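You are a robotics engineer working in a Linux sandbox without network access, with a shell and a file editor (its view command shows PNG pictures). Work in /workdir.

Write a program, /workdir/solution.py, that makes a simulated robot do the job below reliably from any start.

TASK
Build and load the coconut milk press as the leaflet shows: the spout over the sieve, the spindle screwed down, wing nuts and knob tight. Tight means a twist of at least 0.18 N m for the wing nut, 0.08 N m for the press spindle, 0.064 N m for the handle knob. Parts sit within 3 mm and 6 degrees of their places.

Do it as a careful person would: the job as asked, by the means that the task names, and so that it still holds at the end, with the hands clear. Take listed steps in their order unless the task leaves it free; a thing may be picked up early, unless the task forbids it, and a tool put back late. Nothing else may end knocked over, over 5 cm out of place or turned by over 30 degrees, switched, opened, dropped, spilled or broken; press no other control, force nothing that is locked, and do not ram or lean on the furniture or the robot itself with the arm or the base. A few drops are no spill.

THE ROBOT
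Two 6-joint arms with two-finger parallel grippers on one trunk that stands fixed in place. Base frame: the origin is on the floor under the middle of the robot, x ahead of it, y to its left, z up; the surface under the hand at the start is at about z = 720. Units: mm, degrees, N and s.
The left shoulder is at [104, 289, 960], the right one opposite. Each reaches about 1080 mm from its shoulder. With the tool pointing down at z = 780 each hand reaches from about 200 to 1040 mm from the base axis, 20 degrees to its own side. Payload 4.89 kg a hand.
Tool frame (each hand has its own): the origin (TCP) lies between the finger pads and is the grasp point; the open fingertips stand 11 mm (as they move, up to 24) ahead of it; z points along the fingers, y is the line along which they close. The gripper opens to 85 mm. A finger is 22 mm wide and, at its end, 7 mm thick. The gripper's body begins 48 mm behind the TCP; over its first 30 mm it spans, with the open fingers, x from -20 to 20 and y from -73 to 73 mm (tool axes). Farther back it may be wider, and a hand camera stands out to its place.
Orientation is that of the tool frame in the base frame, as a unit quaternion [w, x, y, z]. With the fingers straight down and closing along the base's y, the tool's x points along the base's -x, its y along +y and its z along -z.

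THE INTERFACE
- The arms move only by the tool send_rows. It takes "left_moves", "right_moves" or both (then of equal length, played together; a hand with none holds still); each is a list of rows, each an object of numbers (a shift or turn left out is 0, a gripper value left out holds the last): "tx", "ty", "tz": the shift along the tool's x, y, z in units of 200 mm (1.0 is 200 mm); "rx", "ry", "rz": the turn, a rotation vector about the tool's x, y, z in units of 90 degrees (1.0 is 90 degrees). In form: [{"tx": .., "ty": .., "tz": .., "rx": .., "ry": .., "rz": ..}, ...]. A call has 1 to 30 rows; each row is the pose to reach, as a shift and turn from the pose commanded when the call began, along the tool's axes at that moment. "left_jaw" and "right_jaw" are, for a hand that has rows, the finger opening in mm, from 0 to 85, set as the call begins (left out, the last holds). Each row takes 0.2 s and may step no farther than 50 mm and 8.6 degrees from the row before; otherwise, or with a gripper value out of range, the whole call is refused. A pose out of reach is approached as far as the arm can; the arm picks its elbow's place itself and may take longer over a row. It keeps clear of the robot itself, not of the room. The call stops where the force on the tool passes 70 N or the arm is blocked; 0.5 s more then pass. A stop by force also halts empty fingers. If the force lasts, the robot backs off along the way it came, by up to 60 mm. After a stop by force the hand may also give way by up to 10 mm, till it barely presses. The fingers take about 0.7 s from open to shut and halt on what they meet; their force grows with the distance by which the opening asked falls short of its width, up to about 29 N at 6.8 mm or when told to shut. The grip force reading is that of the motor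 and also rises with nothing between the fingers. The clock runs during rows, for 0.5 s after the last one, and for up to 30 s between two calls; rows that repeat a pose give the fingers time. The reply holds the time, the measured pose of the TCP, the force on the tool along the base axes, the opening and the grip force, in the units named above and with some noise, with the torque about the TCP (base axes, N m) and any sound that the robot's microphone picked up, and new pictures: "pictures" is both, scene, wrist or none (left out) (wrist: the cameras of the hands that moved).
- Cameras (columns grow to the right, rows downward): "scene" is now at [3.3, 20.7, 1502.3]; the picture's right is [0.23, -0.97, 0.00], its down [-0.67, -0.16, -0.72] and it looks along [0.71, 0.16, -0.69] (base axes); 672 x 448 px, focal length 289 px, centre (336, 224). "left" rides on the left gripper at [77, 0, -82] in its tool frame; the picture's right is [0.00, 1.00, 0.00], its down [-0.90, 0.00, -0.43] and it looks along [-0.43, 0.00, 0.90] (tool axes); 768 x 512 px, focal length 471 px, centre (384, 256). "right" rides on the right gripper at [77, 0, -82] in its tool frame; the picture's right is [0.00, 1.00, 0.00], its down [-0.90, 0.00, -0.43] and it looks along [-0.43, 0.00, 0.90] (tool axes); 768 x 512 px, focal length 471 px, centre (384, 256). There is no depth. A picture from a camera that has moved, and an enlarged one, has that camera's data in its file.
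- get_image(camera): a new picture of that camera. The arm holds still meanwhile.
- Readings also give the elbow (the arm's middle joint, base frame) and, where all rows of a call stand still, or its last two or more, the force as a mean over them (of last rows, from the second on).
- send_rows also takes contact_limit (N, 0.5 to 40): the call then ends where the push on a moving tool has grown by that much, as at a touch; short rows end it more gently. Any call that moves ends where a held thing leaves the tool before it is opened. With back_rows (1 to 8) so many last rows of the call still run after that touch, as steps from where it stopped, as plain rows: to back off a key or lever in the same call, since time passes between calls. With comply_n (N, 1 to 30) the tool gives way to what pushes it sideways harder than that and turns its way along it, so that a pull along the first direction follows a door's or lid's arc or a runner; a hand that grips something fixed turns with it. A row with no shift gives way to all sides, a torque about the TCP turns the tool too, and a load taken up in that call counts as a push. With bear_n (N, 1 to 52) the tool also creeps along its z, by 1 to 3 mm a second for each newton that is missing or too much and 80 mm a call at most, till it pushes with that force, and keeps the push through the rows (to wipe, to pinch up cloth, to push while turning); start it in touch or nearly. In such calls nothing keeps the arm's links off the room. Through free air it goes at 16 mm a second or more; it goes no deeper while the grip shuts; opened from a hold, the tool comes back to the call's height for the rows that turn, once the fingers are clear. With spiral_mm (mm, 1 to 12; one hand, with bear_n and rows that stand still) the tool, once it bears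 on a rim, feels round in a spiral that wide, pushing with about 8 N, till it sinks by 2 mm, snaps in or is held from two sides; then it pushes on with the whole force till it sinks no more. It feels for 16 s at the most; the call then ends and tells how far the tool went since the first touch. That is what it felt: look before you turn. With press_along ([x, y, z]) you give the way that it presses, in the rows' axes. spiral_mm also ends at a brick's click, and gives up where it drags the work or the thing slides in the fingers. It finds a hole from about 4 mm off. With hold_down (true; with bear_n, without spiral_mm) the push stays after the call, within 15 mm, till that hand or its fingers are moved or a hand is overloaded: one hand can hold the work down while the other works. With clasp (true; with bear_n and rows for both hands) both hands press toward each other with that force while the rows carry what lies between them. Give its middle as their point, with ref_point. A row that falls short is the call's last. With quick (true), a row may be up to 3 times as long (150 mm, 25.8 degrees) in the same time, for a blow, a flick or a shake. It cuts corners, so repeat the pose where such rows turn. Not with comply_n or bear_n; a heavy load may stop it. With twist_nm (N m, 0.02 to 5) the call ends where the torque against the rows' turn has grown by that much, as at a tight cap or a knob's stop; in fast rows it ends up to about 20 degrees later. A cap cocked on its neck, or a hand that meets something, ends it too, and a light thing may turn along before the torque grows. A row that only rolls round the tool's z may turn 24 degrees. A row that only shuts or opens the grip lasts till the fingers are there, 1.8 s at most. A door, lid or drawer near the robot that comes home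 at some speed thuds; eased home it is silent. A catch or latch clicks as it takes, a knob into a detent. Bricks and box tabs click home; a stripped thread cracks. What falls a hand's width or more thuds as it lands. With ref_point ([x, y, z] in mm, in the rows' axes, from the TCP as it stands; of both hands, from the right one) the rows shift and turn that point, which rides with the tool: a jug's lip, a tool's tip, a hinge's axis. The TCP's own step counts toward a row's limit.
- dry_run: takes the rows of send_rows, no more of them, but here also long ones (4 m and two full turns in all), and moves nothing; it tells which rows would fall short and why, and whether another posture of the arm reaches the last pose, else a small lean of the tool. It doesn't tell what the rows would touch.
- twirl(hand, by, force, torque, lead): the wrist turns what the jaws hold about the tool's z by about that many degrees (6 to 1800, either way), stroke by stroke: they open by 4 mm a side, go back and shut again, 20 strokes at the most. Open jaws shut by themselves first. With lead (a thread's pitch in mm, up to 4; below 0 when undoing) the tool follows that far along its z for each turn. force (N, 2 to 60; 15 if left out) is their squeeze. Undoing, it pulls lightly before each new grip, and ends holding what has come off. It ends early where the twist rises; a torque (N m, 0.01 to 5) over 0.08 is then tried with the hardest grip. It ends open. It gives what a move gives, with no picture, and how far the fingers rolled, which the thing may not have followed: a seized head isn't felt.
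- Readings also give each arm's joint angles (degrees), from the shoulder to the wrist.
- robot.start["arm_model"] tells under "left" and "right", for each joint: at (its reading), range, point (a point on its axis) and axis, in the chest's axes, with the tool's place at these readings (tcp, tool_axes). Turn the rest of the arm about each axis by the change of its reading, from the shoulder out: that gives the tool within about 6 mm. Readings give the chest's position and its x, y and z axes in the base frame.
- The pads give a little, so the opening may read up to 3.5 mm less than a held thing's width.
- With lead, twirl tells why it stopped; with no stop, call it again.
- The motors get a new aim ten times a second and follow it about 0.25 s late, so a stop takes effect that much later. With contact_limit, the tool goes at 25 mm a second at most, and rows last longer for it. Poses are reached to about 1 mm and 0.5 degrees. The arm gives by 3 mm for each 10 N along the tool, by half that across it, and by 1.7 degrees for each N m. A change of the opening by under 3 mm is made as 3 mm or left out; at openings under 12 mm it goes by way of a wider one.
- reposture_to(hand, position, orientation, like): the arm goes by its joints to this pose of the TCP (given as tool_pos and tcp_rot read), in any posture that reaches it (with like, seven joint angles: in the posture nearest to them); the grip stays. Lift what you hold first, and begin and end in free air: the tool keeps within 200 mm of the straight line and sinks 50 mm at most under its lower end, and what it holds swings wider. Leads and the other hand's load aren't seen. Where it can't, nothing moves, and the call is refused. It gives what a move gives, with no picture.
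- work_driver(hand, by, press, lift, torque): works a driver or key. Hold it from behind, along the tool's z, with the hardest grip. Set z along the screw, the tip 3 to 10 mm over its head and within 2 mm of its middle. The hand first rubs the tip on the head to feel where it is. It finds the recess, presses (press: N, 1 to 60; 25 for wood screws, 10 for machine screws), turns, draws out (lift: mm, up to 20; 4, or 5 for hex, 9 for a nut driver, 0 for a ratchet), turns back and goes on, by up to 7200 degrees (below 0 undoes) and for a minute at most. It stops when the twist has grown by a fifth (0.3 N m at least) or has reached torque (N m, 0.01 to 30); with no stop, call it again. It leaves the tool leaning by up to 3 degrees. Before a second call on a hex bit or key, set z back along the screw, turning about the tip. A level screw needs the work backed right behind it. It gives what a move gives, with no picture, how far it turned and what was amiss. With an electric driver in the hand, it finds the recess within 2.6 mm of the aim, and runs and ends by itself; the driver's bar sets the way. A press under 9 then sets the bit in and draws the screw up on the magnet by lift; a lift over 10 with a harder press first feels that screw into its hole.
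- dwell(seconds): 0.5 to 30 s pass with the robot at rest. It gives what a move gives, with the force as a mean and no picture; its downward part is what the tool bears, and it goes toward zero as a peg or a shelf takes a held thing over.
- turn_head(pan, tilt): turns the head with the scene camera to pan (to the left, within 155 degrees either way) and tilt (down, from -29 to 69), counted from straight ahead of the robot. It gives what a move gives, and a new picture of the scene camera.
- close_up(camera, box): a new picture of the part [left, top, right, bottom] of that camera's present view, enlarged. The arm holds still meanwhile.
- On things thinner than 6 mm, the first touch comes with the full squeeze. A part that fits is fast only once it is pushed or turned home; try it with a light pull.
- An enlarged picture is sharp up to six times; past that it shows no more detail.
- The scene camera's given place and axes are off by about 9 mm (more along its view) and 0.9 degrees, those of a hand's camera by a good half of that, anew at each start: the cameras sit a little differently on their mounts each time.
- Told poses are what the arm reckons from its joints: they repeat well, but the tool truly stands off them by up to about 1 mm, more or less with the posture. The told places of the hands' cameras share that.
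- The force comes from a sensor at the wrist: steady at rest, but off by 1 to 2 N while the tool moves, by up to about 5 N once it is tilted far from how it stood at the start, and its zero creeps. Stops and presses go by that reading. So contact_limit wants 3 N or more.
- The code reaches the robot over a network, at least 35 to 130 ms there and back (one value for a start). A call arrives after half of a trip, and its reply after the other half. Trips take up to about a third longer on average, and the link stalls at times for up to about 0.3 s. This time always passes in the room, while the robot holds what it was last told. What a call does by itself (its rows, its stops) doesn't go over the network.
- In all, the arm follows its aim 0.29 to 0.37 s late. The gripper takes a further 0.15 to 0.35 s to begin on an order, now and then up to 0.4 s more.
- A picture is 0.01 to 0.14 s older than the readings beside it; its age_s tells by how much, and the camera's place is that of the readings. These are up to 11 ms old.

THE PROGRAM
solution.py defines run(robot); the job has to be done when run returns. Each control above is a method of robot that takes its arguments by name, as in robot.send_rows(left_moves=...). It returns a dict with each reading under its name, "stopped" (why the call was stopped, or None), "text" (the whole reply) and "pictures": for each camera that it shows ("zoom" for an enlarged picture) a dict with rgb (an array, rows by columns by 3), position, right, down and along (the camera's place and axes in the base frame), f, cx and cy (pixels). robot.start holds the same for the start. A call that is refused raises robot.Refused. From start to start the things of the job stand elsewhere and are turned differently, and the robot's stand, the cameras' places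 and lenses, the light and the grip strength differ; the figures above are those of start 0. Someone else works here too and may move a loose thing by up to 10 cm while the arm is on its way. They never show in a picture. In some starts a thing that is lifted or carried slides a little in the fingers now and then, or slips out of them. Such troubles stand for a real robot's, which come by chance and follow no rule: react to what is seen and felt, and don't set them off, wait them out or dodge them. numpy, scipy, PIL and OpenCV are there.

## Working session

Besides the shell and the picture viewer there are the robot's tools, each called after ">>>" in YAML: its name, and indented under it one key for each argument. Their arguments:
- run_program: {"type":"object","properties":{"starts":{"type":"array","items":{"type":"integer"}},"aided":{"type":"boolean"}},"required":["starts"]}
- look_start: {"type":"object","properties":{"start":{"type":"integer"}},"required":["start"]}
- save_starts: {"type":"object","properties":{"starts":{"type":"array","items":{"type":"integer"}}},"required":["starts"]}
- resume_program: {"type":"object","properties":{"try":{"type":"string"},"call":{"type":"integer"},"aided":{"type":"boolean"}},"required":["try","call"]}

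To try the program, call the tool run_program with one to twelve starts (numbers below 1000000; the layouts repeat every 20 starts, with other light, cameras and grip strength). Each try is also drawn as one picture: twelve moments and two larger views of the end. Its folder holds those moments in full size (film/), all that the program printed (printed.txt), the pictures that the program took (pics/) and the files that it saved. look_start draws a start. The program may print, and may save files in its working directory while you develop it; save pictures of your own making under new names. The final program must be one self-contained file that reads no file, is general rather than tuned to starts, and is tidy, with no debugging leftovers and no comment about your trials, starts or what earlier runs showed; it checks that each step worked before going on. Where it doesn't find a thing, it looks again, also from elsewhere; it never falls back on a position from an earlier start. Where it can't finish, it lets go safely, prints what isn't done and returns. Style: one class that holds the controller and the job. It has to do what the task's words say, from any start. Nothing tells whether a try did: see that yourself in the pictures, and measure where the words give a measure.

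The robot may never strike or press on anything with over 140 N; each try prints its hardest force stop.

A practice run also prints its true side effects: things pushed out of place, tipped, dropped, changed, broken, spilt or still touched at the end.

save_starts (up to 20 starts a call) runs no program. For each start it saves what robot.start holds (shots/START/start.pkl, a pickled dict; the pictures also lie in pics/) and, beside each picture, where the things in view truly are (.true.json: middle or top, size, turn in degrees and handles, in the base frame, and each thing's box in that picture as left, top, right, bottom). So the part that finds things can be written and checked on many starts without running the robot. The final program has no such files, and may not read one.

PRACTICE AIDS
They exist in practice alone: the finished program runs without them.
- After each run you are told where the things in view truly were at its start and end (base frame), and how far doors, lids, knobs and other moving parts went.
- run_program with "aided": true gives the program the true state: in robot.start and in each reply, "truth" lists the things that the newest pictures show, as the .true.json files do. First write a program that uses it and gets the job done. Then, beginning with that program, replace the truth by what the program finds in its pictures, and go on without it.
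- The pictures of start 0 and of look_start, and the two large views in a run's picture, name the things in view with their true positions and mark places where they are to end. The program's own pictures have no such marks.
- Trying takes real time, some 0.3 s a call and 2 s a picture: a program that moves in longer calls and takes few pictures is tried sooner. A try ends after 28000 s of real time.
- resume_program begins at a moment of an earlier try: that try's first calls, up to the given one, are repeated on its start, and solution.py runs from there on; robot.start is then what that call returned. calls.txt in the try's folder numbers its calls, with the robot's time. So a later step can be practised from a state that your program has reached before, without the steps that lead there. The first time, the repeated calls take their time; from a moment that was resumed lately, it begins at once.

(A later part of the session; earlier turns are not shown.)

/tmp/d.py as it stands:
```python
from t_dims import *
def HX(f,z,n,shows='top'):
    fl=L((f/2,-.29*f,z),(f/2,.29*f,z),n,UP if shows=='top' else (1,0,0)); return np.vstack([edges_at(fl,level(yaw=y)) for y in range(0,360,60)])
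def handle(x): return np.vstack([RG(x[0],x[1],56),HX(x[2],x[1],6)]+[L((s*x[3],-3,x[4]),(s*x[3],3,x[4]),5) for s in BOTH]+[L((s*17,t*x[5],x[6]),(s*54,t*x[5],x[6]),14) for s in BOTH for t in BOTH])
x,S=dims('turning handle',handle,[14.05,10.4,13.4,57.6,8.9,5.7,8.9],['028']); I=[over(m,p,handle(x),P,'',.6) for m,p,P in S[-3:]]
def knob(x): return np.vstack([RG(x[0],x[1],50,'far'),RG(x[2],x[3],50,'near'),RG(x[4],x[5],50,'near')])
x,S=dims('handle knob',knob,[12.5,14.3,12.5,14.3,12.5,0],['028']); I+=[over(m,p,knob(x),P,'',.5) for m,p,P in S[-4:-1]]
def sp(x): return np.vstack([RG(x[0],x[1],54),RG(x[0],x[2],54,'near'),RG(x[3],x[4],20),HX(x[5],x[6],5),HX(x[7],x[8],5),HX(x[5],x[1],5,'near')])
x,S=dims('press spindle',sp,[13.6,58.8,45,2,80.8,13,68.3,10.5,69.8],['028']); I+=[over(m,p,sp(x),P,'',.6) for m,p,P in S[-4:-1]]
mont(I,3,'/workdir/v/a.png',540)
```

```bash
cd /workdir; cat dev/src/c.py dev/src/d.py
```

```text
# --------------------------------------------------------------------------------------------- vision

def camera_of(shot, mount=np.eye(4)):
    """The camera of a picture; mount is the correction of its told pose."""
    told = np.eye(4)
    told[:3] = np.c_[shot['right'], shot['down'], shot['along'], shot['position']]
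    told = frame(told[:3, 3], turn_of(told))
    return Record(told=told, pose=told @ mount, f=shot['f'], centre=shot['cx'] + 1j * shot['cy'],
                  free=np.ones(shot['rgb'].shape[:2], np.uint8))


def develop(shot, mount=np.eye(4)):
    """A picture with its camera and the places and directions of the edges in it."""
    picture = camera_of(shot, mount)
    picture.rgb = cv2.GaussianBlur(shot['rgb'].astype(np.float32), (0, 0), 1.0)
    tensor = ((cv2.Sobel(picture.rgb, -1, 1, 0) + 1j * cv2.Sobel(picture.rgb, -1, 0, 1)) ** 2).sum(2)
    strength, normal = np.sqrt(abs(tensor)).astype(np.float32), np.exp(0.5j * np.angle(tensor))
    rows, columns = np.indices(strength.shape)
    pixel = columns + 1j * rows
    ahead, behind = (cv2.remap(strength, at.real.astype(np.float32), at.imag.astype(np.float32), cv2.INTER_LINEAR)
                     for at in (pixel + normal, pixel - normal))
    grain = max(np.median(strength), 1.0)
    crest = (strength > ahead) & (strength > behind) & (strength > 2.5 * grain)
    strength, ahead, behind, picture.normals = strength[crest], ahead[crest], behind[crest], normal[crest]
    summit = (ahead - behind) / (2 * (2 * strength - ahead - behind))
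    picture.spots = pixel[crest] + (0.5 + 0.5j) + picture.normals * summit
    picture.weights = strength ** 2 / (strength ** 2 + (4 * grain) ** 2)
    picture.tree = cKDTree(np.c_[picture.spots.real, picture.spots.imag])
    picture.field = np.zeros((*crest.shape, 1), np.complex64)
    picture.field[crest, 0] = picture.weights * picture.normals ** 2
    return picture


def project(picture, points, pose=None):
    pose = picture.pose if pose is None else pose
    seen = (points - pose[:3, 3]) @ pose[:3, :3]
    return picture.centre + picture.f * (seen[..., 0] + 1j * seen[..., 1]) / np.maximum(seen[..., 2], 10.0)


def pixels_per_mm(picture, point):
    return picture.f / max((point - picture.pose[:3, 3]) @ picture.pose[:3, 2], 50.0)


def sample(image, pixels):
    """The values of an image at these points, and whether each point lies within it."""
    rows, columns = image.shape[:2]
    inside = (abs(pixels.real - columns / 2) < columns / 2 - 3) & (abs(pixels.imag - rows / 2) < rows / 2 - 3)
    pixels = np.where(inside, pixels, 0)
    return image[pixels.imag.astype(int), pixels.real.astype(int)], inside


def blank_out(picture, points):
    """Marks the part of a picture that a body with these points covers."""
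    pixels = project(picture, points)
    cv2.fillConvexPoly(picture.free, cv2.convexHull(np.c_[pixels.real, pixels.imag].astype(np.int32)), 0)


def has_tint(colours, tint):
    red, green, blue = np.moveaxis(np.log(colours + 5), -1, 0)
    values = red - green, blue - green, colours.max(-1)
    return np.all([(low < value) & (value < high) for value, (low, high) in zip(values, tint)], axis=0)


def shows_tint(picture, points, tint):
    colours, inside = sample(picture.rgb, project(picture, points))
    return inside.any() and has_tint(np.median(colours[inside], axis=0), tint)


def trace(picture, edges, shifts=np.zeros(3)):
    """Where the edges lie in a picture, their normals there, which of them show, and which face the camera."""
    points = edges[:, :3] + shifts[..., None, :]
    pixels = project(picture, points)
    normals = 1j * (project(picture, points + 0.1 * edges[:, 3:6]) - pixels)
    free, inside = sample(picture.free, pixels)
    facing = ((picture.pose[:3, 3] - points) * edges[:, 6:9]).sum(-1) > 0
    return pixels, normals / np.maximum(abs(normals), 1e-9), facing & inside & (free > 0), facing


def agreement(picture, edges, pose, turns, shifts, step):
    """How well the picture's edges agree with the model, to within step, for each turn and each shift."""
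    blur = max(0.6 * step * pixels_per_mm(picture, pose[:3, 3]), 1.0)
    field = cv2.GaussianBlur(picture.field.view(np.float32), (0, 0), blur).view(np.complex64)[..., 0] * 2.5 * blur
    edges, scores = edges[::1 + len(edges) // 120], []
    for turn in turns:
        turned = outline(edges_at(edges, pose @ frame(turn=turn)), picture.pose[:3, 3])
        for some in np.array_split(shifts @ pose[:3, :3].T, 1 + len(shifts) // 4000):
            pixels, normals, shown, facing = trace(picture, turned, some)
            along = (sample(field, pixels)[0] * normals.conj() ** 2).real.clip(-0.3, 1)
            scores.append(np.where(shown, along, 0.2 * facing).sum(-1) / (facing.sum(-1) + 1))
    return np.concatenate(scores).reshape(len(turns), -1)


def search(picture, edges, pose, shift, turn, step=None):
    """Yields likely poses within these shifts along, and turns about, the axes of the given one."""
    lever = np.radians(np.percentile(norm(edges[:, :2], axis=1), 90))
    ranges = np.r_[shift, np.multiply(turn, lever)]
    step = step or max(np.max(shift) / 8, 1.5)
    shifts, turns = (lattice(*(ticks(half, step) for half in three)) for three in (ranges[:3], ranges[3:]))
    scores = agreement(picture, edges, pose, turns / lever, shifts, step)
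    while scores.max() > -1:
        best_turn, best_shift = np.unravel_index(scores.argmax(), scores.shape)
        found, finer = pose @ frame(shifts[best_shift], turns[best_turn] / lever), np.minimum(ranges, step)
        if step * pixels_per_mm(picture, found[:3, 3]) > 4:
            found = next(search(picture, edges, found, finer[:3], finer[3:] / lever, step / 2))
        yield found
        scores[np.ix_(norm(turns - turns[best_turn], axis=1) < 4.5 * step,
                      norm(shifts - shifts[best_shift], axis=1) < 2.5 * step)] = -1


def home_in(picture, edges, pose, shift, turn):
    return next(search(picture, edges, pose, shift, turn))


def match(picture, edges, pose, reach):
    """Pairs each point of the model with a like edge of the picture within reach (in pixels)."""
    edges = outline(edges, (inv(pose) @ picture.pose)[:3, 3])
    pixels, normals, shown, facing = trace(picture, edges_at(edges, pose))
    distance, near = picture.tree.query(np.c_[pixels.real, pixels.imag], k=12)
    crosswise = normals.conj()[:, None]
    across = ((picture.spots[near] - pixels[:, None]) * crosswise).real
    alike = (abs((picture.normals[near] * crosswise).real) > 0.9) & (distance < reach + 1) & shown[:, None]
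    merit = alike * picture.weights[near] * (1 - (across / reach) ** 2).clip(0)
    paired = merit.any(1)
    best = near[np.arange(len(near)), merit.argmax(1)][paired]
    return Record(picture=picture, points=edges[paired, :3], normals=normals[paired], spots=picture.spots[best],
                  weights=picture.weights[best], support=merit.max(1).sum() / max(shown.sum(), facing.sum() / 2 + 1))


def misfit(pairs, pose, camera=None):
    pixels = project(pairs.picture, carry(pose, pairs.points), camera)
    return pairs.weights * ((pixels - pairs.spots) * pairs.normals.conj()).real


def solve(residuals, values):
    return least_squares(residuals, values, loss='soft_l1', f_scale=0.4, max_nfev=15).x


def fit(picture, edges, guess, spread, roughness=0.3):
    """The pose near the guess that fits best, and the share of the edges that the picture bears out.
    spread tells how far each of the three shifts and three turns may be off; 0 holds it."""
    spread, values = np.array(spread, float), np.zeros(6)
    fine = max(1.3, roughness * pixels_per_mm(picture, guess[:3, 3]))

    def moved(by):
        return guess @ frame(by[:3] * spread[:3], by[3:] * spread[3:])

    for reach in (fine + 3, fine + 1.5, fine + 0.5, fine):
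        pairs = match(picture, edges, moved(values), reach)
        values = solve(lambda by: np.r_[misfit(pairs, moved(by)), by], values)
    return moved(values), match(picture, edges, moved(values), fine).support


def best_of(fits):
    return max(fits, key=lambda one: one[1])


def measure(picture, part, expected, shift, turn, axes=None):
    """The pose of a part and its support. One that has not fallen is taken to be at the expected height and
    tilt unless a pose within the ranges fits clearly better; these hold along the given axes, else its own."""
    axes = expected if axes is None else axes
    inner, twist = inv(axes) @ expected, 3 if part.period else 0

    def fitted(guess, free):
        return fit(picture, part.edges, guess, (2, 2, 2 * free, free, free, twist), part.roughness)

    guesses = itertools.islice(search(picture, edges_at(part.edges, inner), axes, shift, turn), 4)
    pose, support = best_of(fitted(guess @ inner, 2.5 if part.upright else 1) for guess in guesses)
    if part.upright:
        return pose, support
    off = inv(expected) @ pose
    flat = expected @ level(off[0, 3], off[1, 3], 0, yaw_of(off))
    sight = inv(flat) @ picture.pose[:, 3]
    flat = flat @ level(*(-off[2, 3] * sight[:2] / (sight[2] - part.height)))
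    nearby = home_in(picture, part.edges, expected, (3, 3, 0), (0, 0, 2 * twist))
    plain, bonus = [fitted(guess, 0) for guess in (expected, nearby, flat)], (0.14, 0.12, 0.08)
    return max(zip(plain + [(pose, support)], bonus + (0,)), key=lambda one: one[0][1] + one[1])[0]


def detect(picture, part, middle, radius, floor_at, doubt=0.0):
    """The things of a kind that stand within radius of middle, the surest first. doubt tells how far the
    camera's place may be off."""
    step = max(part.core / (7 if part.upright else 10), 2.5)
    turns = lattice([0], [0], range(0, 360, 10) if part.upright else [0])
    shifts = lattice(ticks(radius, step), ticks(radius, step), [0])
    shifts = shifts[sample(picture.free, project(picture, carry(middle, shifts) + part.probe[0, 2] * UP))[1]]
    scores = agreement(picture, part.rings[::1 + len(part.rings) // 45], middle, turns, shifts, step)
    turns, scores, found = turns[scores.argmax(0)], scores.max(0), []
    least, most = (0.2, 20) if part.upright else (0.25, part.count + 3)
    for _ in range(26 + most):
        best = scores.argmax()
        if scores[best] < least or len(found) >= most:
            break
        scores[norm(shifts - shifts[best], axis=1) < 12] = 0
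        pose = home_in(picture, part.rings, middle @ frame(shifts[best], turns[best]), (step, step, 0), (0, 0, 0))
        if shows_tint(picture, carry(pose, part.probe), part.tint):
            pose[2, 3] = floor_at(pose)
            if doubt:
                pose = home_in(picture, part.rings, pose, (doubt / 2, doubt / 2, doubt), (0, 0, 0))
            turn = part.sway if part.upright else (0, 0, part.period / 2)
            guesses = itertools.islice(search(picture, part.edges, pose, (3, 3, 0), turn), 5)
            spread = (2, 2, 1, 1, 2, 3) if part.upright else (2, 2, doubt / 4, doubt / 40, doubt / 40, 3 if part.period else 0)
            fits = (fit(picture, part.edges, guess, spread) for guess in guesses)
            marked = (one for one in fits if part.mark is None or match(picture, part.mark, one[0], 1.5).support > 0.3)
            found += itertools.islice(marked, 1)
    return [Record(part=part, pose=pose, margin=support - part.support)
            for pose, support in sorted(found, key=lambda one: -one[1]) if support >= part.support]


def calibrate(pictures, edges, poses):
    """From pictures of one thing and its pose in each: its true pose and the camera's mount."""
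    first, values = on_table(poses[0]), np.zeros(9)
    leeway = np.array([10, 10, 10, 1.2, 1.2, 1.2])

    def unpack(by):
        return first @ level(by[0], by[1], 0, by[2]), frame(by[3:6], by[6:])

    def residuals(by):
        thing, mount = unpack(by)
        return np.concatenate([misfit(one, thing, one.picture.told @ mount) for one in pairs] + [by[3:] / leeway])

    for reach in (2, 2, 3, 2, 1.5, 1.3):
        pairs = [match(picture, edges, pose, reach) for picture, pose in zip(pictures, poses)]
        values = solve(residuals, solve(residuals, values))
        pose, mount = unpack(values)
        poses = [pose] * len(pictures)
        for picture in pictures:
            picture.pose = picture.told @ mount
    return pose, mount, min(one.support for one in pairs)


# ------------------------------------------------------------------------------------------ kinematics

ROLL_LIMIT = 166.0
GIVE = 0.3    # mm that the hand and its fingers give sideways for each newton
LEANS = (0, -6, 6, -12, 12, -18, 18, -24, 24, -30, 30, -36, 36, -42)


def describe_arm(name, start):
    """The measures of an arm and the state that is kept for it."""
    model = start['arm_model'][name]
    points, axes = np.array(model['point']), np.array(model['axis'])
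    span = sum(norm(np.cross(points[b] - points[a], axes[1])) for a, b in ((1, 3), (3, 4)))
    return Record(name=name, base=points[0] + start['chest position'], span=span,
                  side=(points[5] - points[0]) @ axes[1], link=abs((points[6] - points[5]) @ axes[5]),
                  hand=abs((model['tcp'] - points[5]) @ axes[6]), camera=camera_of(start['pictures'][name]),
                  home=frame((560, 560 * SIDES[name], 1080), (0, 180, 0)), mount=np.eye(4), doubt=20.0,
                  held=None, parked=False)


def wrist(arm, position, axis):
    """For a tool at this position and along this axis: the direction of the last link, and by how much
    the arm could still stretch."""
    centre = position - arm.hand * axis - arm.base
    bearing = np.arctan2(centre[1], centre[0]) - np.arcsin(arm.side / np.hypot(*centre[:2]))
    hinge = np.array([-np.sin(bearing), np.cos(bearing), 0])
    link = unit(np.cross(axis, hinge))
    return link, arm.span - norm(np.cross(centre - arm.link * link, hinge))


def posture(arm, pose):
    """The angle of the last joint at a tool pose, and by how much the arm could still stretch."""
    link, slack = wrist(arm, pose[:3, 3], pose[:3, 2])
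    return np.degrees(np.arctan2(link @ pose[:3, 1], -link @ pose[:3, 0])), slack


def tool_pose(arm, position, axis, roll):
    link, _ = wrist(arm, position, axis)
    pose = frame(position)
    pose[:3, :3] = np.c_[-link, np.cross(link, axis), axis]
    return pose @ level(yaw=roll)


def path(arm, start, goal, step):
    """Poses along the straight line to the goal, near enough for rows, with the last joint in its range."""
    rolls = posture(arm, start)[0], posture(arm, goal)[0]
    count = int(norm(goal[:3, 3] - start[:3, 3]) / step) + 1
    while True:
        shares = np.linspace(0, 1, count + 1)
        mixed = start + shares[:, None, None] * (goal - start)
        poses = [tool_pose(arm, pose[:3, 3], unit(pose[:3, 2]), roll)
                 for pose, roll in zip(mixed, np.interp(shares, (0, 1), rolls))]
        turn = max(norm(turn_of(inv(one) @ other)) for one, other in zip(poses, poses[1:]))
        if turn < 8.3:
            return poses[1:]
        count = max(count + 1, int(count * turn / 8.3))


def outward_of(arm, pose):
    return unit((pose[:3, 3] - arm.base) * (1, 1, 0))


def viewpoint(arm, target, distance, roll, aside=0.0):
    """The least leaning tool pose from which the target shows above the fingers in the camera's picture."""
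    seen_at = arm.eye[:3, 3] + distance * unit(arm.eye[:3, :3] @ (aside, -0.15, 1))
    for lean in range(0, 45, 3):
        axis = outward_of(arm, target) * sine(lean) - UP * sine(90 - lean)
        pose = tool_pose(arm, target[:3, 3] - distance * axis, axis, roll)
        pose[:3, 3] = target[:3, 3] - pose[:3, :3] @ seen_at
        if posture(arm, pose)[1] > 25:
            break
    return pose


def strain(arm, pose, way, solids, fall=0.0):
    """How awkward a tool pose is for a grip; endless where it is blocked or can't be reached from above."""
    roll, slack = posture(arm, pose)
    slack, lean = min(slack, posture(arm, raised(pose, max(975 - pose[2, 3], 45)))[1]), 180 - tilt_of(pose)
    if abs(roll) > ROLL_LIMIT or slack < 4 or lean > 58:
        return np.inf
    points = carry(pose, way.points)
    rise = needed_rise(points, solids, 2.5, 1.5)
    if rise > fall:
        return np.inf
    tight = sum(needed_rise(points, solids, margin, 1.5) > rise + 2 for margin in (6, 12))
    return abs(roll) / 20 + 4 * max(lean - 43, 0) + 6 * tight


def plan_carry(arm, part, way, pose, places, solids):
    """The easiest way to take a part from its pose to one of the places: the tool's pose in the part's
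    frame and the index of the place. None if there is no way."""
    known = {}

    def strain_at(tool, fall):
        key = (tool.round(2) + 0.0).tobytes()
        if key not in known:
            known[key] = strain(arm, tool, way, solids, fall)
        return known[key]

    least, best = np.inf, None
    for lean, stance in itertools.product(LEANS, way.stances):
        hold = stance @ holding(way, lean)
        cost = max(-lean, 1.7 * lean) + norm(stance[:2, 3]) / 5
        cost += strain_at(pose @ hold, 0.0) if cost < least else 0
        for index, place in enumerate(places):
            if cost >= least:
                break
            total = cost + strain_at(place @ hold, part.fall)
            if total < least:
                least, best = total, (hold, index)
    return best


def stance(plan, heading, height):
    """The tool's pose in a plan for turning."""
    return plan.axis @ level(z=height + 0.3, yaw=heading) @ plan.hold


def plan_turning(arms, part, place, solids):
    """The arm that turns a threaded part best, the frame whose z it turns about, the tool's pose in that
    frame, and the first and last heading of a stroke. An arm that is short of reach slants that axis a
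    little, or leans the tool and makes shorter strokes. None if there is no way."""
    way = part.grip
    for (slant, lean), arm in itertools.product(((0, 0), (3, 0), (0, 18), (6, 0), (0, 26), (9, 0), (0, 34)), arms):
        pivot = level(z=way.tips + 4)
        axis = (level(*place[:3, 3]) @ raised(pivot, 19 * sine(slant))
                @ frame(turn=slant * np.cross(outward_of(arm, place), UP)) @ inv(pivot))
        hold = holding(way, lean)
        yaws = posture(arm, axis @ holding(way, 0))[0] + np.arange(160, -161, -5)
        free = [strain(arm, axis @ level(yaw=yaw) @ hold, way, solids) < np.inf for yaw in yaws]
        runs = [[yaw for yaw, _ in run] for good, run in itertools.groupby(zip(yaws, free), lambda one: one[1]) if good]
        run = max(runs, key=len, default=[0])
        if run[0] - run[-1] >= (185 if part is NUT else 100):
            return Record(arm=arm, axis=axis, hold=hold, first=run[0], last=run[-1], upright=lean == 0)
    return None
```

```bash
cd /workdir; sed -n 1,380p dev/src/e.py
```

```text
# ------------------------------------------------------------------------------------------- the robot

class PressBuilder:
    """Drives the arms and cameras, keeps track of the things on the table, and does the job.
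    A setback that calls for a new attempt is raised as a RuntimeError."""

    def __init__(self, robot):
        self.robot, self.readings = robot, robot.start
        self.arms = {name: describe_arm(name, robot.start) for name in SIDES}
        for arm in self.arms.values():
            arm.aim = self.tool(arm)
            arm.eye = inv(arm.aim) @ arm.camera.told
        self.stand = None
        self.holder = None
        self.glances = itertools.cycle(((0, 45), (15, 38), (-15, 52)))
        self.false_trays = []
        self.trays = {}
        self.loose = []     # things that lie about, with poses in the base frame
        self.built = {}     # things on the stand by their step's name, with poses in the stand's frame
        self.refuted = []   # things that seemed to lie somewhere, but did not at a closer look
        self.astray = None  # a loose thing that has missed its seat on the stand

    # ---- readings and moves

    def reading(self, arm, name):
        return np.array(self.readings[f'{arm.name}_{name}'])

    def tool(self, arm):
        turn = Rotation.from_quat(np.roll(self.reading(arm, 'tcp_rot'), -1)).as_rotvec(degrees=True)
        return frame(self.reading(arm, 'tool_pos'), turn)

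    def send(self, arm, poses, jaw=None, **options):
        """Takes the tool through the poses, one a row, and tells whether it got to the last."""
        arm.parked = False
        for first in range(0, len(poses), 30):
            some, rows, before = poses[first:first + 30], [], np.zeros(3)
            for pose in some:
                change = inv(arm.aim) @ pose
                turn = turn_of(change)
                before = turn - 360 * unit(turn) if norm(turn - before) > 180 else turn
                values = np.r_[change[:3, 3] / 200, before / 90].round(7).tolist()
                rows.append(dict(zip(('tx', 'ty', 'tz', 'rx', 'ry', 'rz'), values)))
            jaws = {f'{arm.name}_jaw': float(jaw)} if jaw is not None and first == 0 else {}
            self.readings = self.robot.send_rows(**{f'{arm.name}_moves': rows}, **jaws, **options)
            stopped = self.readings['stopped']
            arm.aim = self.tool(arm) if stopped else some[-1]
            if arm.held:
                self.watch_grip(arm)
            if stopped:
                return False
        return True

    def watch_grip(self, arm):
        before, arm.held.width = arm.held.width, self.reading(arm, 'gripper_width')
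        if arm.held.width < arm.held.way.squeeze + 1.2:
            arm.held = None
            raise RuntimeError('it slipped out of the fingers')
        if abs(arm.held.width - before) > 3:
            raise RuntimeError('it has shifted in the fingers')

    def move(self, arm, *goals, step=45, jaw=None):
        """Goes through free air from goal to goal in straight lines."""
        poses = [self.tool(arm)]
        for goal in goals:
            poses += path(arm, poses[-1], goal, step) + [goal]
        arm.aim = poses[0]
        if not self.send(arm, poses[1:], jaw):
            raise RuntimeError(f'the {arm.name} arm was stopped: {self.readings["stopped"]}')

    def travel(self, arm, goal, jaw=None):
        """Goes to the goal, no higher than it takes to pass over everything."""
        if not self.other(arm).parked and goal is not arm.home:
            self.park(self.other(arm))
        start, solids, body = self.tool(arm), self.obstacles(), self.body(arm, jaw)
        rises = [(pose[2, 3], needed_rise(carry(pose, body), solids, 12, 12))
                 for pose in [start] + path(arm, start, goal, 15)]
        height = max((z + rise for z, rise in rises if rise), default=0.0)
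        corners = [raised(end, height - end[2, 3]) for end in (start, goal) if end[2, 3] < height]
        self.move(arm, *corners, goal, jaw=jaw)

    def other(self, arm):
        return next(one for one in self.arms.values() if one is not arm)

    def park(self, arm):
        self.travel(arm, arm.home, 85)
        arm.parked = True

    def view(self, arm, target, distance, roll, aside=0.0, jaw=None):
        """Brings the hand's camera to look at the target, from no lower than the hand has room."""
        goal = viewpoint(arm, target, distance, roll, aside)
        self.travel(arm, raised(goal, needed_rise(carry(goal, self.body(arm, jaw)), self.obstacles(), 12, 12)), jaw)

    def body(self, arm, jaw):
        """Points all over the hand and what it holds, in the tool's frame."""
        points = hand_points(max(self.reading(arm, 'gripper_width'), jaw or 0))
        return np.vstack([points, carry(arm.held.pose, arm.held.part.hull)]) if arm.held else points

    def lower(self, arm, goal, gently):
        """Goes down to the goal, slowly over the last stretch, and takes up the play of the joints there.
        Stops at a touch."""
        for _ in range(3):
            arm.aim = self.tool(arm)
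            slow = min(gently, arm.aim[2, 3] - goal[2, 3])
            poses = path(arm, arm.aim, goal, 5)
            if slow > 1.5:
                poses = path(arm, arm.aim, raised(goal, slow), 5) + path(arm, raised(goal, slow), goal, 1.2)
            if not self.send(arm, poses + [goal], contact_limit=4) or apart(self.tool(arm), goal) < 0.6:
                return

    def ease_down(self, arm, goal, depth):
        """Lowers the tool slowly to the goal and up to depth beyond. After a touch it goes on from where
        it has given way to, as long as that gains ground. Gives the height that is left."""
        before = self.tool(arm)[2, 3] - goal[2, 3]
        self.lower(arm, raised(goal, -depth), np.inf)
        left = self.tool(arm)[2, 3] - goal[2, 3]
        while 1.5 < left < before - 0.5:
            self.lower(arm, raised(self.tool(arm), -left - depth), np.inf)
            left, before = self.tool(arm)[2, 3] - goal[2, 3], left
        return left

    def lift(self, arm, height):
        """Goes straight up; where something is caught, the hand stops and opens."""
        arm.aim = self.tool(arm)
        if not self.send(arm, path(arm, arm.aim, raised(arm.aim, height), 5), contact_limit=9):
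            if arm.held:
                self.let_go(arm)
            raise RuntimeError('the hand caught on something')

    def set_jaws(self, arm, opening):
        self.send(arm, [arm.aim], opening)
        return float(self.reading(arm, 'gripper_width'))

    def let_go(self, arm):
        held, arm.held = arm.held, None
        self.set_jaws(arm, held.way.open)

    # ---- what stands where

    def press_solids(self, without=None):
        return np.vstack([STAND.solids] + [solids_at(thing.part.solids, thing.pose)
                                           for thing in self.built.values() if thing is not without])

    def work_area(self):
        """The least and the greatest x and y of the stand and the trays. The leaflet leans behind them."""
        outlines = [carry(self.stand, lattice((-115, 115), (-140, 60), [0]))]
        outlines += [carry(tray, TRAY.edges[:, :3]) for tray in self.trays.values()]
        return np.vstack(outlines)[:, :2].min(0), np.vstack(outlines)[:, :2].max(0)

    def obstacles(self, without=None):
        solids = [solids_at(solid(0, 0, 2000, 2000), level(z=TABLE - 1))]
        solids += [solids_at(TRAY.solids, tray) for tray in self.trays.values()]
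        solids += [solids_at(thing.part.solids, thing.pose) for thing in self.loose if thing is not without]
        if self.holder is not None:
            solids.append(solids_at(HOLDER, self.holder))
        if self.stand is not None:
            solids.append(solids_at(self.press_solids(without), self.stand))
            solids.append(solids_at(LEAFLET, level(self.work_area()[1][0], self.stand[1, 3], TABLE)))
        return np.vstack(solids)

    def floor_at(self, pose):
        """The height of the surface under a pose."""
        heights = [TABLE]
        heights += [TABLE + TRAY_FLOOR for tray in self.trays.values()
                    if outside(pose[:3, 3], solids_at(TRAY.solids[:1], tray)) < 0]
        if self.stand is not None:
            boards = solids_at(STAND.solids[:2], self.stand)
            heights += list(boards[outside(pose[:3, 3], boards) < 0, 8])
        return max(heights)

    def seat_of(self, step):
        """Where a step's part has to be let go: in the part that takes it, as near its place as that
        allows, or at the start of its thread."""
        place, screw = step.place.copy(), step.part.thread
        if step.base:
            base = self.built[step.base].pose
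            off = apart(base, place)
            place[:2, 3] += (base - place)[:2, 3] * max(1 - step.part.play / (off + 1e-9), 0.5 if step.part.play else 1)
            if step.part is HANDLE:
                place = place @ level(yaw=wrap(yaw_of(base), SPINDLE.period))
        return raised(self.stand @ place, screw.turns * screw.pitch if screw else 0.0)

    # ---- looking

    def look(self, arm, part=None, pose=None):
        """A picture of the hand's camera; enlarged to a part at its pose, if one is given. The camera's
        place is taken from the tool's reading, so that what is seen and what is reached agree."""
        if part is None:
            shot = self.robot.get_image(camera=arm.name)['pictures'][arm.name]
        else:
            pixels = project(arm.camera, carry(pose, part.hull), self.tool(arm) @ arm.eye @ arm.mount)
            rows, columns = arm.camera.free.shape
            half = np.clip(max(np.ptp(pixels.real) * rows / columns, np.ptp(pixels.imag)) / 2 + 35, rows / 9, rows / 2)
            half = np.array([half * columns / rows, half])
            middle = [(axis.min() + axis.max()) / 2 for axis in (pixels.real, pixels.imag)]
            middle = np.clip(middle, half, (columns, rows) - half)
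            box = np.r_[middle - half, middle + half].round(1).clip(0).tolist()
            shot = self.robot.close_up(camera=arm.name, box=box)['pictures']['zoom']
        tool = camera_of(shot).told @ inv(arm.eye)
        tool[:3, 3] = self.reading(arm, 'tool_pos')
        picture = develop({**shot, 'position': carry(tool, arm.eye[:3, 3])}, arm.mount)
        picture.tool = tool
        for side in BOTH:
            finger = finger_points(float(self.reading(arm, 'gripper_width')), side)
            blank_out(picture, carry(picture.tool, finger[finger[:, 2] > -15]))
            blank_out(picture, carry(picture.tool, finger[abs(finger[:, 2] + 30) < 20]))
        if arm.held and part is None:
            blank_out(picture, carry(picture.tool @ arm.held.pose, arm.held.part.hull * 1.1))
        return picture

    def find_trays(self):
        """Finds the trays roughly with the scene camera: two teal patches with room for the stand between."""
        pan, tilt = next(self.glances)
        self.readings = self.robot.turn_head(pan=pan, tilt=tilt)
        picture = develop(self.readings['pictures']['scene'])
        xs, ys = np.arange(350, 1150, 10), np.arange(-750, 750, 10)
        spots = lattice(xs, ys, [TABLE])
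        colours, inside = sample(picture.rgb, project(picture, spots))
        teal = (has_tint(colours, TEAL) & inside).reshape(len(xs), len(ys)).astype(np.float32)
        patch = cv2.blur(teal, (29, 29)) - cv2.blur(teal, (41, 41))
        peaks = (patch == cv2.dilate(patch, np.ones((25, 25)))) & (patch > 0.05)
        patches = [Record(score=score, spot=spot) for score, spot in zip(patch[peaks], spots[peaks.ravel()])
                   if abs(spot[1]) < 650 and all(norm(spot - wrong[:3, 3]) > 60 for wrong in self.false_trays)]
        pairs = [(left, right) for left, right in itertools.permutations(patches, 2)
                 if (abs(left.spot - right.spot - (0, 620, 0)) < 200).all()]
        if not pairs:
            self.false_trays = []
            raise RuntimeError('the trays are not to be seen')
        pair = max(pairs, key=lambda pair: pair[0].score + pair[1].score)
        self.trays = {name: level(*one.spot) for name, one in zip(SIDES, pair)}

    def find_stand(self, arm):
        """Looks for the stand between the trays, with whatever is built on it."""
        middle = level(*np.mean([tray[:3, 3] for tray in self.trays.values()], axis=0))
        for shift, roll in ((30, 0), (30, 120), (130, -60), (-70, 60)):
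            self.view(arm, middle @ level(shift, 0, 60), 420, roll)
            picture = self.look(arm)
            for thing in detect(picture, STAND, middle, 220, lambda pose: TABLE, arm.doubt):
                self.stand = on_table(thing.pose)
                if self.follow_stand(picture, (12, 12, arm.doubt)) is not None:
                    return
        raise RuntimeError('the stand is not to be seen')

    def follow_stand(self, picture, shift=(6, 6, 0), without=None):
        """Renews the stand's place on the table from a picture. Gives its pose as seen, or None."""
        edges = np.vstack([STAND.edges] + [edges_at(thing.part.edges, thing.pose)
                                           for thing in self.built.values() if thing is not without])
        edges = in_sight(edges, self.press_solids(), (inv(self.stand) @ picture.pose)[:3, 3])
        edges = edges[trace(picture, edges_at(edges, self.stand))[2]]
        if len(edges) < 40:
            return None
        rough = home_in(picture, edges, self.stand, shift, (0, 0, 2))
        fits = [fit(picture, edges, guess, (1, 1, 0.3, 0, 0, 0.2)) for guess in (self.stand, rough)]
        pose, support = fits[int(fits[1][1] > fits[0][1] + 0.08)]
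        if support < 0.35:
            return None
        self.stand = on_table(pose)
        return pose

    def calibrate_camera(self, arm):
        """Finds how the hand's camera sits on its mount, from pictures of the empty stand."""
        for rolls in ((-100, -100, -10, 80, 80), (120, 120, 30, -60, -60)):
            pictures, poses = [], []
            for roll, distance, aside in zip(rolls, (380, 380, 290, 380, 380), (-0.38, 0.38, 0, 0.38, -0.38)):
                self.view(arm, self.stand @ level(0, -20, 90), distance, roll, aside)
                pictures.append(self.look(arm))
                rough = home_in(pictures[-1], STAND.edges, self.stand, (24, 24, 21), (0, 0, 3))
                poses.append(fit(pictures[-1], STAND.edges, rough, (5, 5, 5, 1, 1, 2))[0])
            pose, mount, support = calibrate(pictures, STAND.edges, poses)
            if support > 0.55:
                self.stand, arm.mount, arm.doubt = pose, mount, 0.0
                return
            self.find_stand(arm)
        raise RuntimeError(f'the {arm.name} camera does not agree with the arm')

    def survey(self, arm, middle, roll=0):
        """Looks at the table round a spot and renews the places of the tray and of this hand's parts. Of two
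        things that seem to be in one place, the surer one counts. Gives the picture and the parts that show."""
        self.view(arm, middle, 410, roll, jaw=85)
        picture, tray = self.look(arm), self.trays[arm.name]
        if apart(middle, tray) < 50:
            self.trays[arm.name] = self.measure_tray(picture, tray)
        wanted = [step.part for step in STEPS if step.part.hand == arm.name and step.name not in self.built]
        found = []
        for thing in self.candidates({id(part): part for part in wanted}.values(), [(picture, middle)]):
            missing = len(kind(found, thing.part)) < sum(part is thing.part for part in wanted)
            taken = any(apart(thing.pose, other.pose) < thing.part.core + other.part.core - 4 for other in found)
            if missing and not taken:
                found.append(thing)
        self.loose = found + [thing for thing in self.loose if not kind(found, thing.part)]
        if self.holder is None and kind(found, SPINDLE):
            self.holder = kind(found, SPINDLE)[0].pose
        return picture, found

    def candidates(self, parts, views):
        """What seems to be one of the parts in the views, each a picture and its middle; the likeliest first."""
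        low, high = self.work_area()
        seen = [thing for picture, middle in views for part in parts
                for thing in detect(picture, part, level(*middle[:2, 3], TABLE + 2), 290, self.floor_at)
                if (low - (100, 170) < thing.pose[:2, 3]).all() and (thing.pose[:2, 3] < high + (55, 170)).all()
                and all(apart(thing.pose, other.pose) > 15 for other in kind(self.refuted, part))]
        return sorted(seen, key=lambda thing: 0.2 * (self.floor_at(thing.pose) > TABLE + TRAY_FLOOR) - thing.margin)

    @staticmethod
    def measure_tray(picture, tray):
        fits = [fit(picture, TRAY.edges, guess, (3, 3, 0, 0, 0, 1))
                for guess in (tray, home_in(picture, TRAY.edges, tray, (80, 80, 0), (0, 0, 90)))]
        pose, support = best_of(fits)
        return pose if support > 0.4 else tray

    def find(self, part):
        """A loose part of this kind. Looks on its tray first, then round where it seemed to be and all over the
        table, and at last for one that leans, lies on its side or stands in another."""
        arm, views = self.arms[part.hand], []
        tray, side = self.trays[arm.name], SIDES[arm.name]
        missed = [(on_table(thing.pose), 0) for thing in kind(self.refuted, part)[-2:]]
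        for middle, roll in ((tray, 0), (tray, 140), *missed, (level(-160, 140 * side) @ tray, 0),
                             (self.stand, -60 * side), (self.stand, 120 * side), (level(-200) @ self.stand, 0),
                             (level(-160, -120 * side) @ tray, 0), (level(40, 200 * side) @ tray, 0),
                             (self.trays[self.other(arm).name], 0), (tray, -100)):
            picture, found = self.survey(arm, middle, roll)
            for thing in kind(found, part):
                return thing
            views.append((picture, middle))
        self.loose = [thing for thing in self.loose if thing.part is not part]
        for thing in self.candidates([part] + [one for one in FALLEN if one.upright is part], views):
            if all(apart(thing.pose, other.pose) > other.part.core or other.part is PAN for other in self.loose):
                return thing
        self.refuted = []
        raise RuntimeError('it is not to be seen')

    def inspect(self, arm, thing):
        """The pose of a part on the stand, as seen from where the hand is; None if it doesn't show."""
        part = thing.part
        stand = self.follow_stand(self.look(arm), without=thing)
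        if stand is None:
            self.find_stand(arm)
            return None
        expected = stand @ thing.pose
        picture = self.look(arm, part, expected)
        edges = in_sight(part.edges, solids_at(self.press_solids(thing), inv(thing.pose)),
                         (inv(expected) @ picture.pose)[:3, 3])
        turn = part.period / 2 if part.thread else min(part.period, 8)
        pose, support = measure(picture, altered(part, edges=edges), expected, (8, 8, 8), (0, 0, turn))
        if support > 0.3 and shows_tint(picture, carry(pose, part.probe), part.tint[:2]):
            return self.stand @ inv(stand) @ pose
        return None

    def measure_held(self, arm):
        """Renews the pose of the held part in the fingers, where it may have slid."""
        held = arm.held
        picture = self.look(arm, held.part, self.tool(arm) @ held.pose)
        pose, support = measure(picture, held.model, picture.tool @ held.pose, (12, 0, 12), (0, 16, 0), picture.tool)
        if support > 0.3:
            held.pose = inv(picture.tool) @ pose

    # ---- handling

    def approach(self, thing, way, places):
        """Brings a hand over a loose thing, ready to take it to one of the places, and measures the thing
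        from there. Gives the arm, the tool's pose in the thing's frame and the index of the place, or None
        where no grip is free."""
        part = thing.part
        own, places = self.arms[part.hand], [place @ inv(part.rest) for place in places]
        for _ in range(3):
            for arm in (own, self.other(own)):
                plan = plan_carry(arm, part, way, thing.pose, places, self.obstacles(thing))
                if plan:
                    break
            else:
                return None
            hold, index = plan
            self.travel(arm, raised(thing.pose @ hold, part.height - way.tips + 35), way.open)
            picture = self.look(arm, part, thing.pose)
            seen, support = measure(picture, part, thing.pose, (8, 8, 4), part.sway)
            if support < part.support:
                self.forget(thing)
                self.refuted.append(thing)
                raise RuntimeError('it is not where it was seen')
            change, thing.pose = inv(thing.pose) @ seen, seen
            if norm(change[:3, 3]) < 4 and norm(turn_of(change)) < 6:
```

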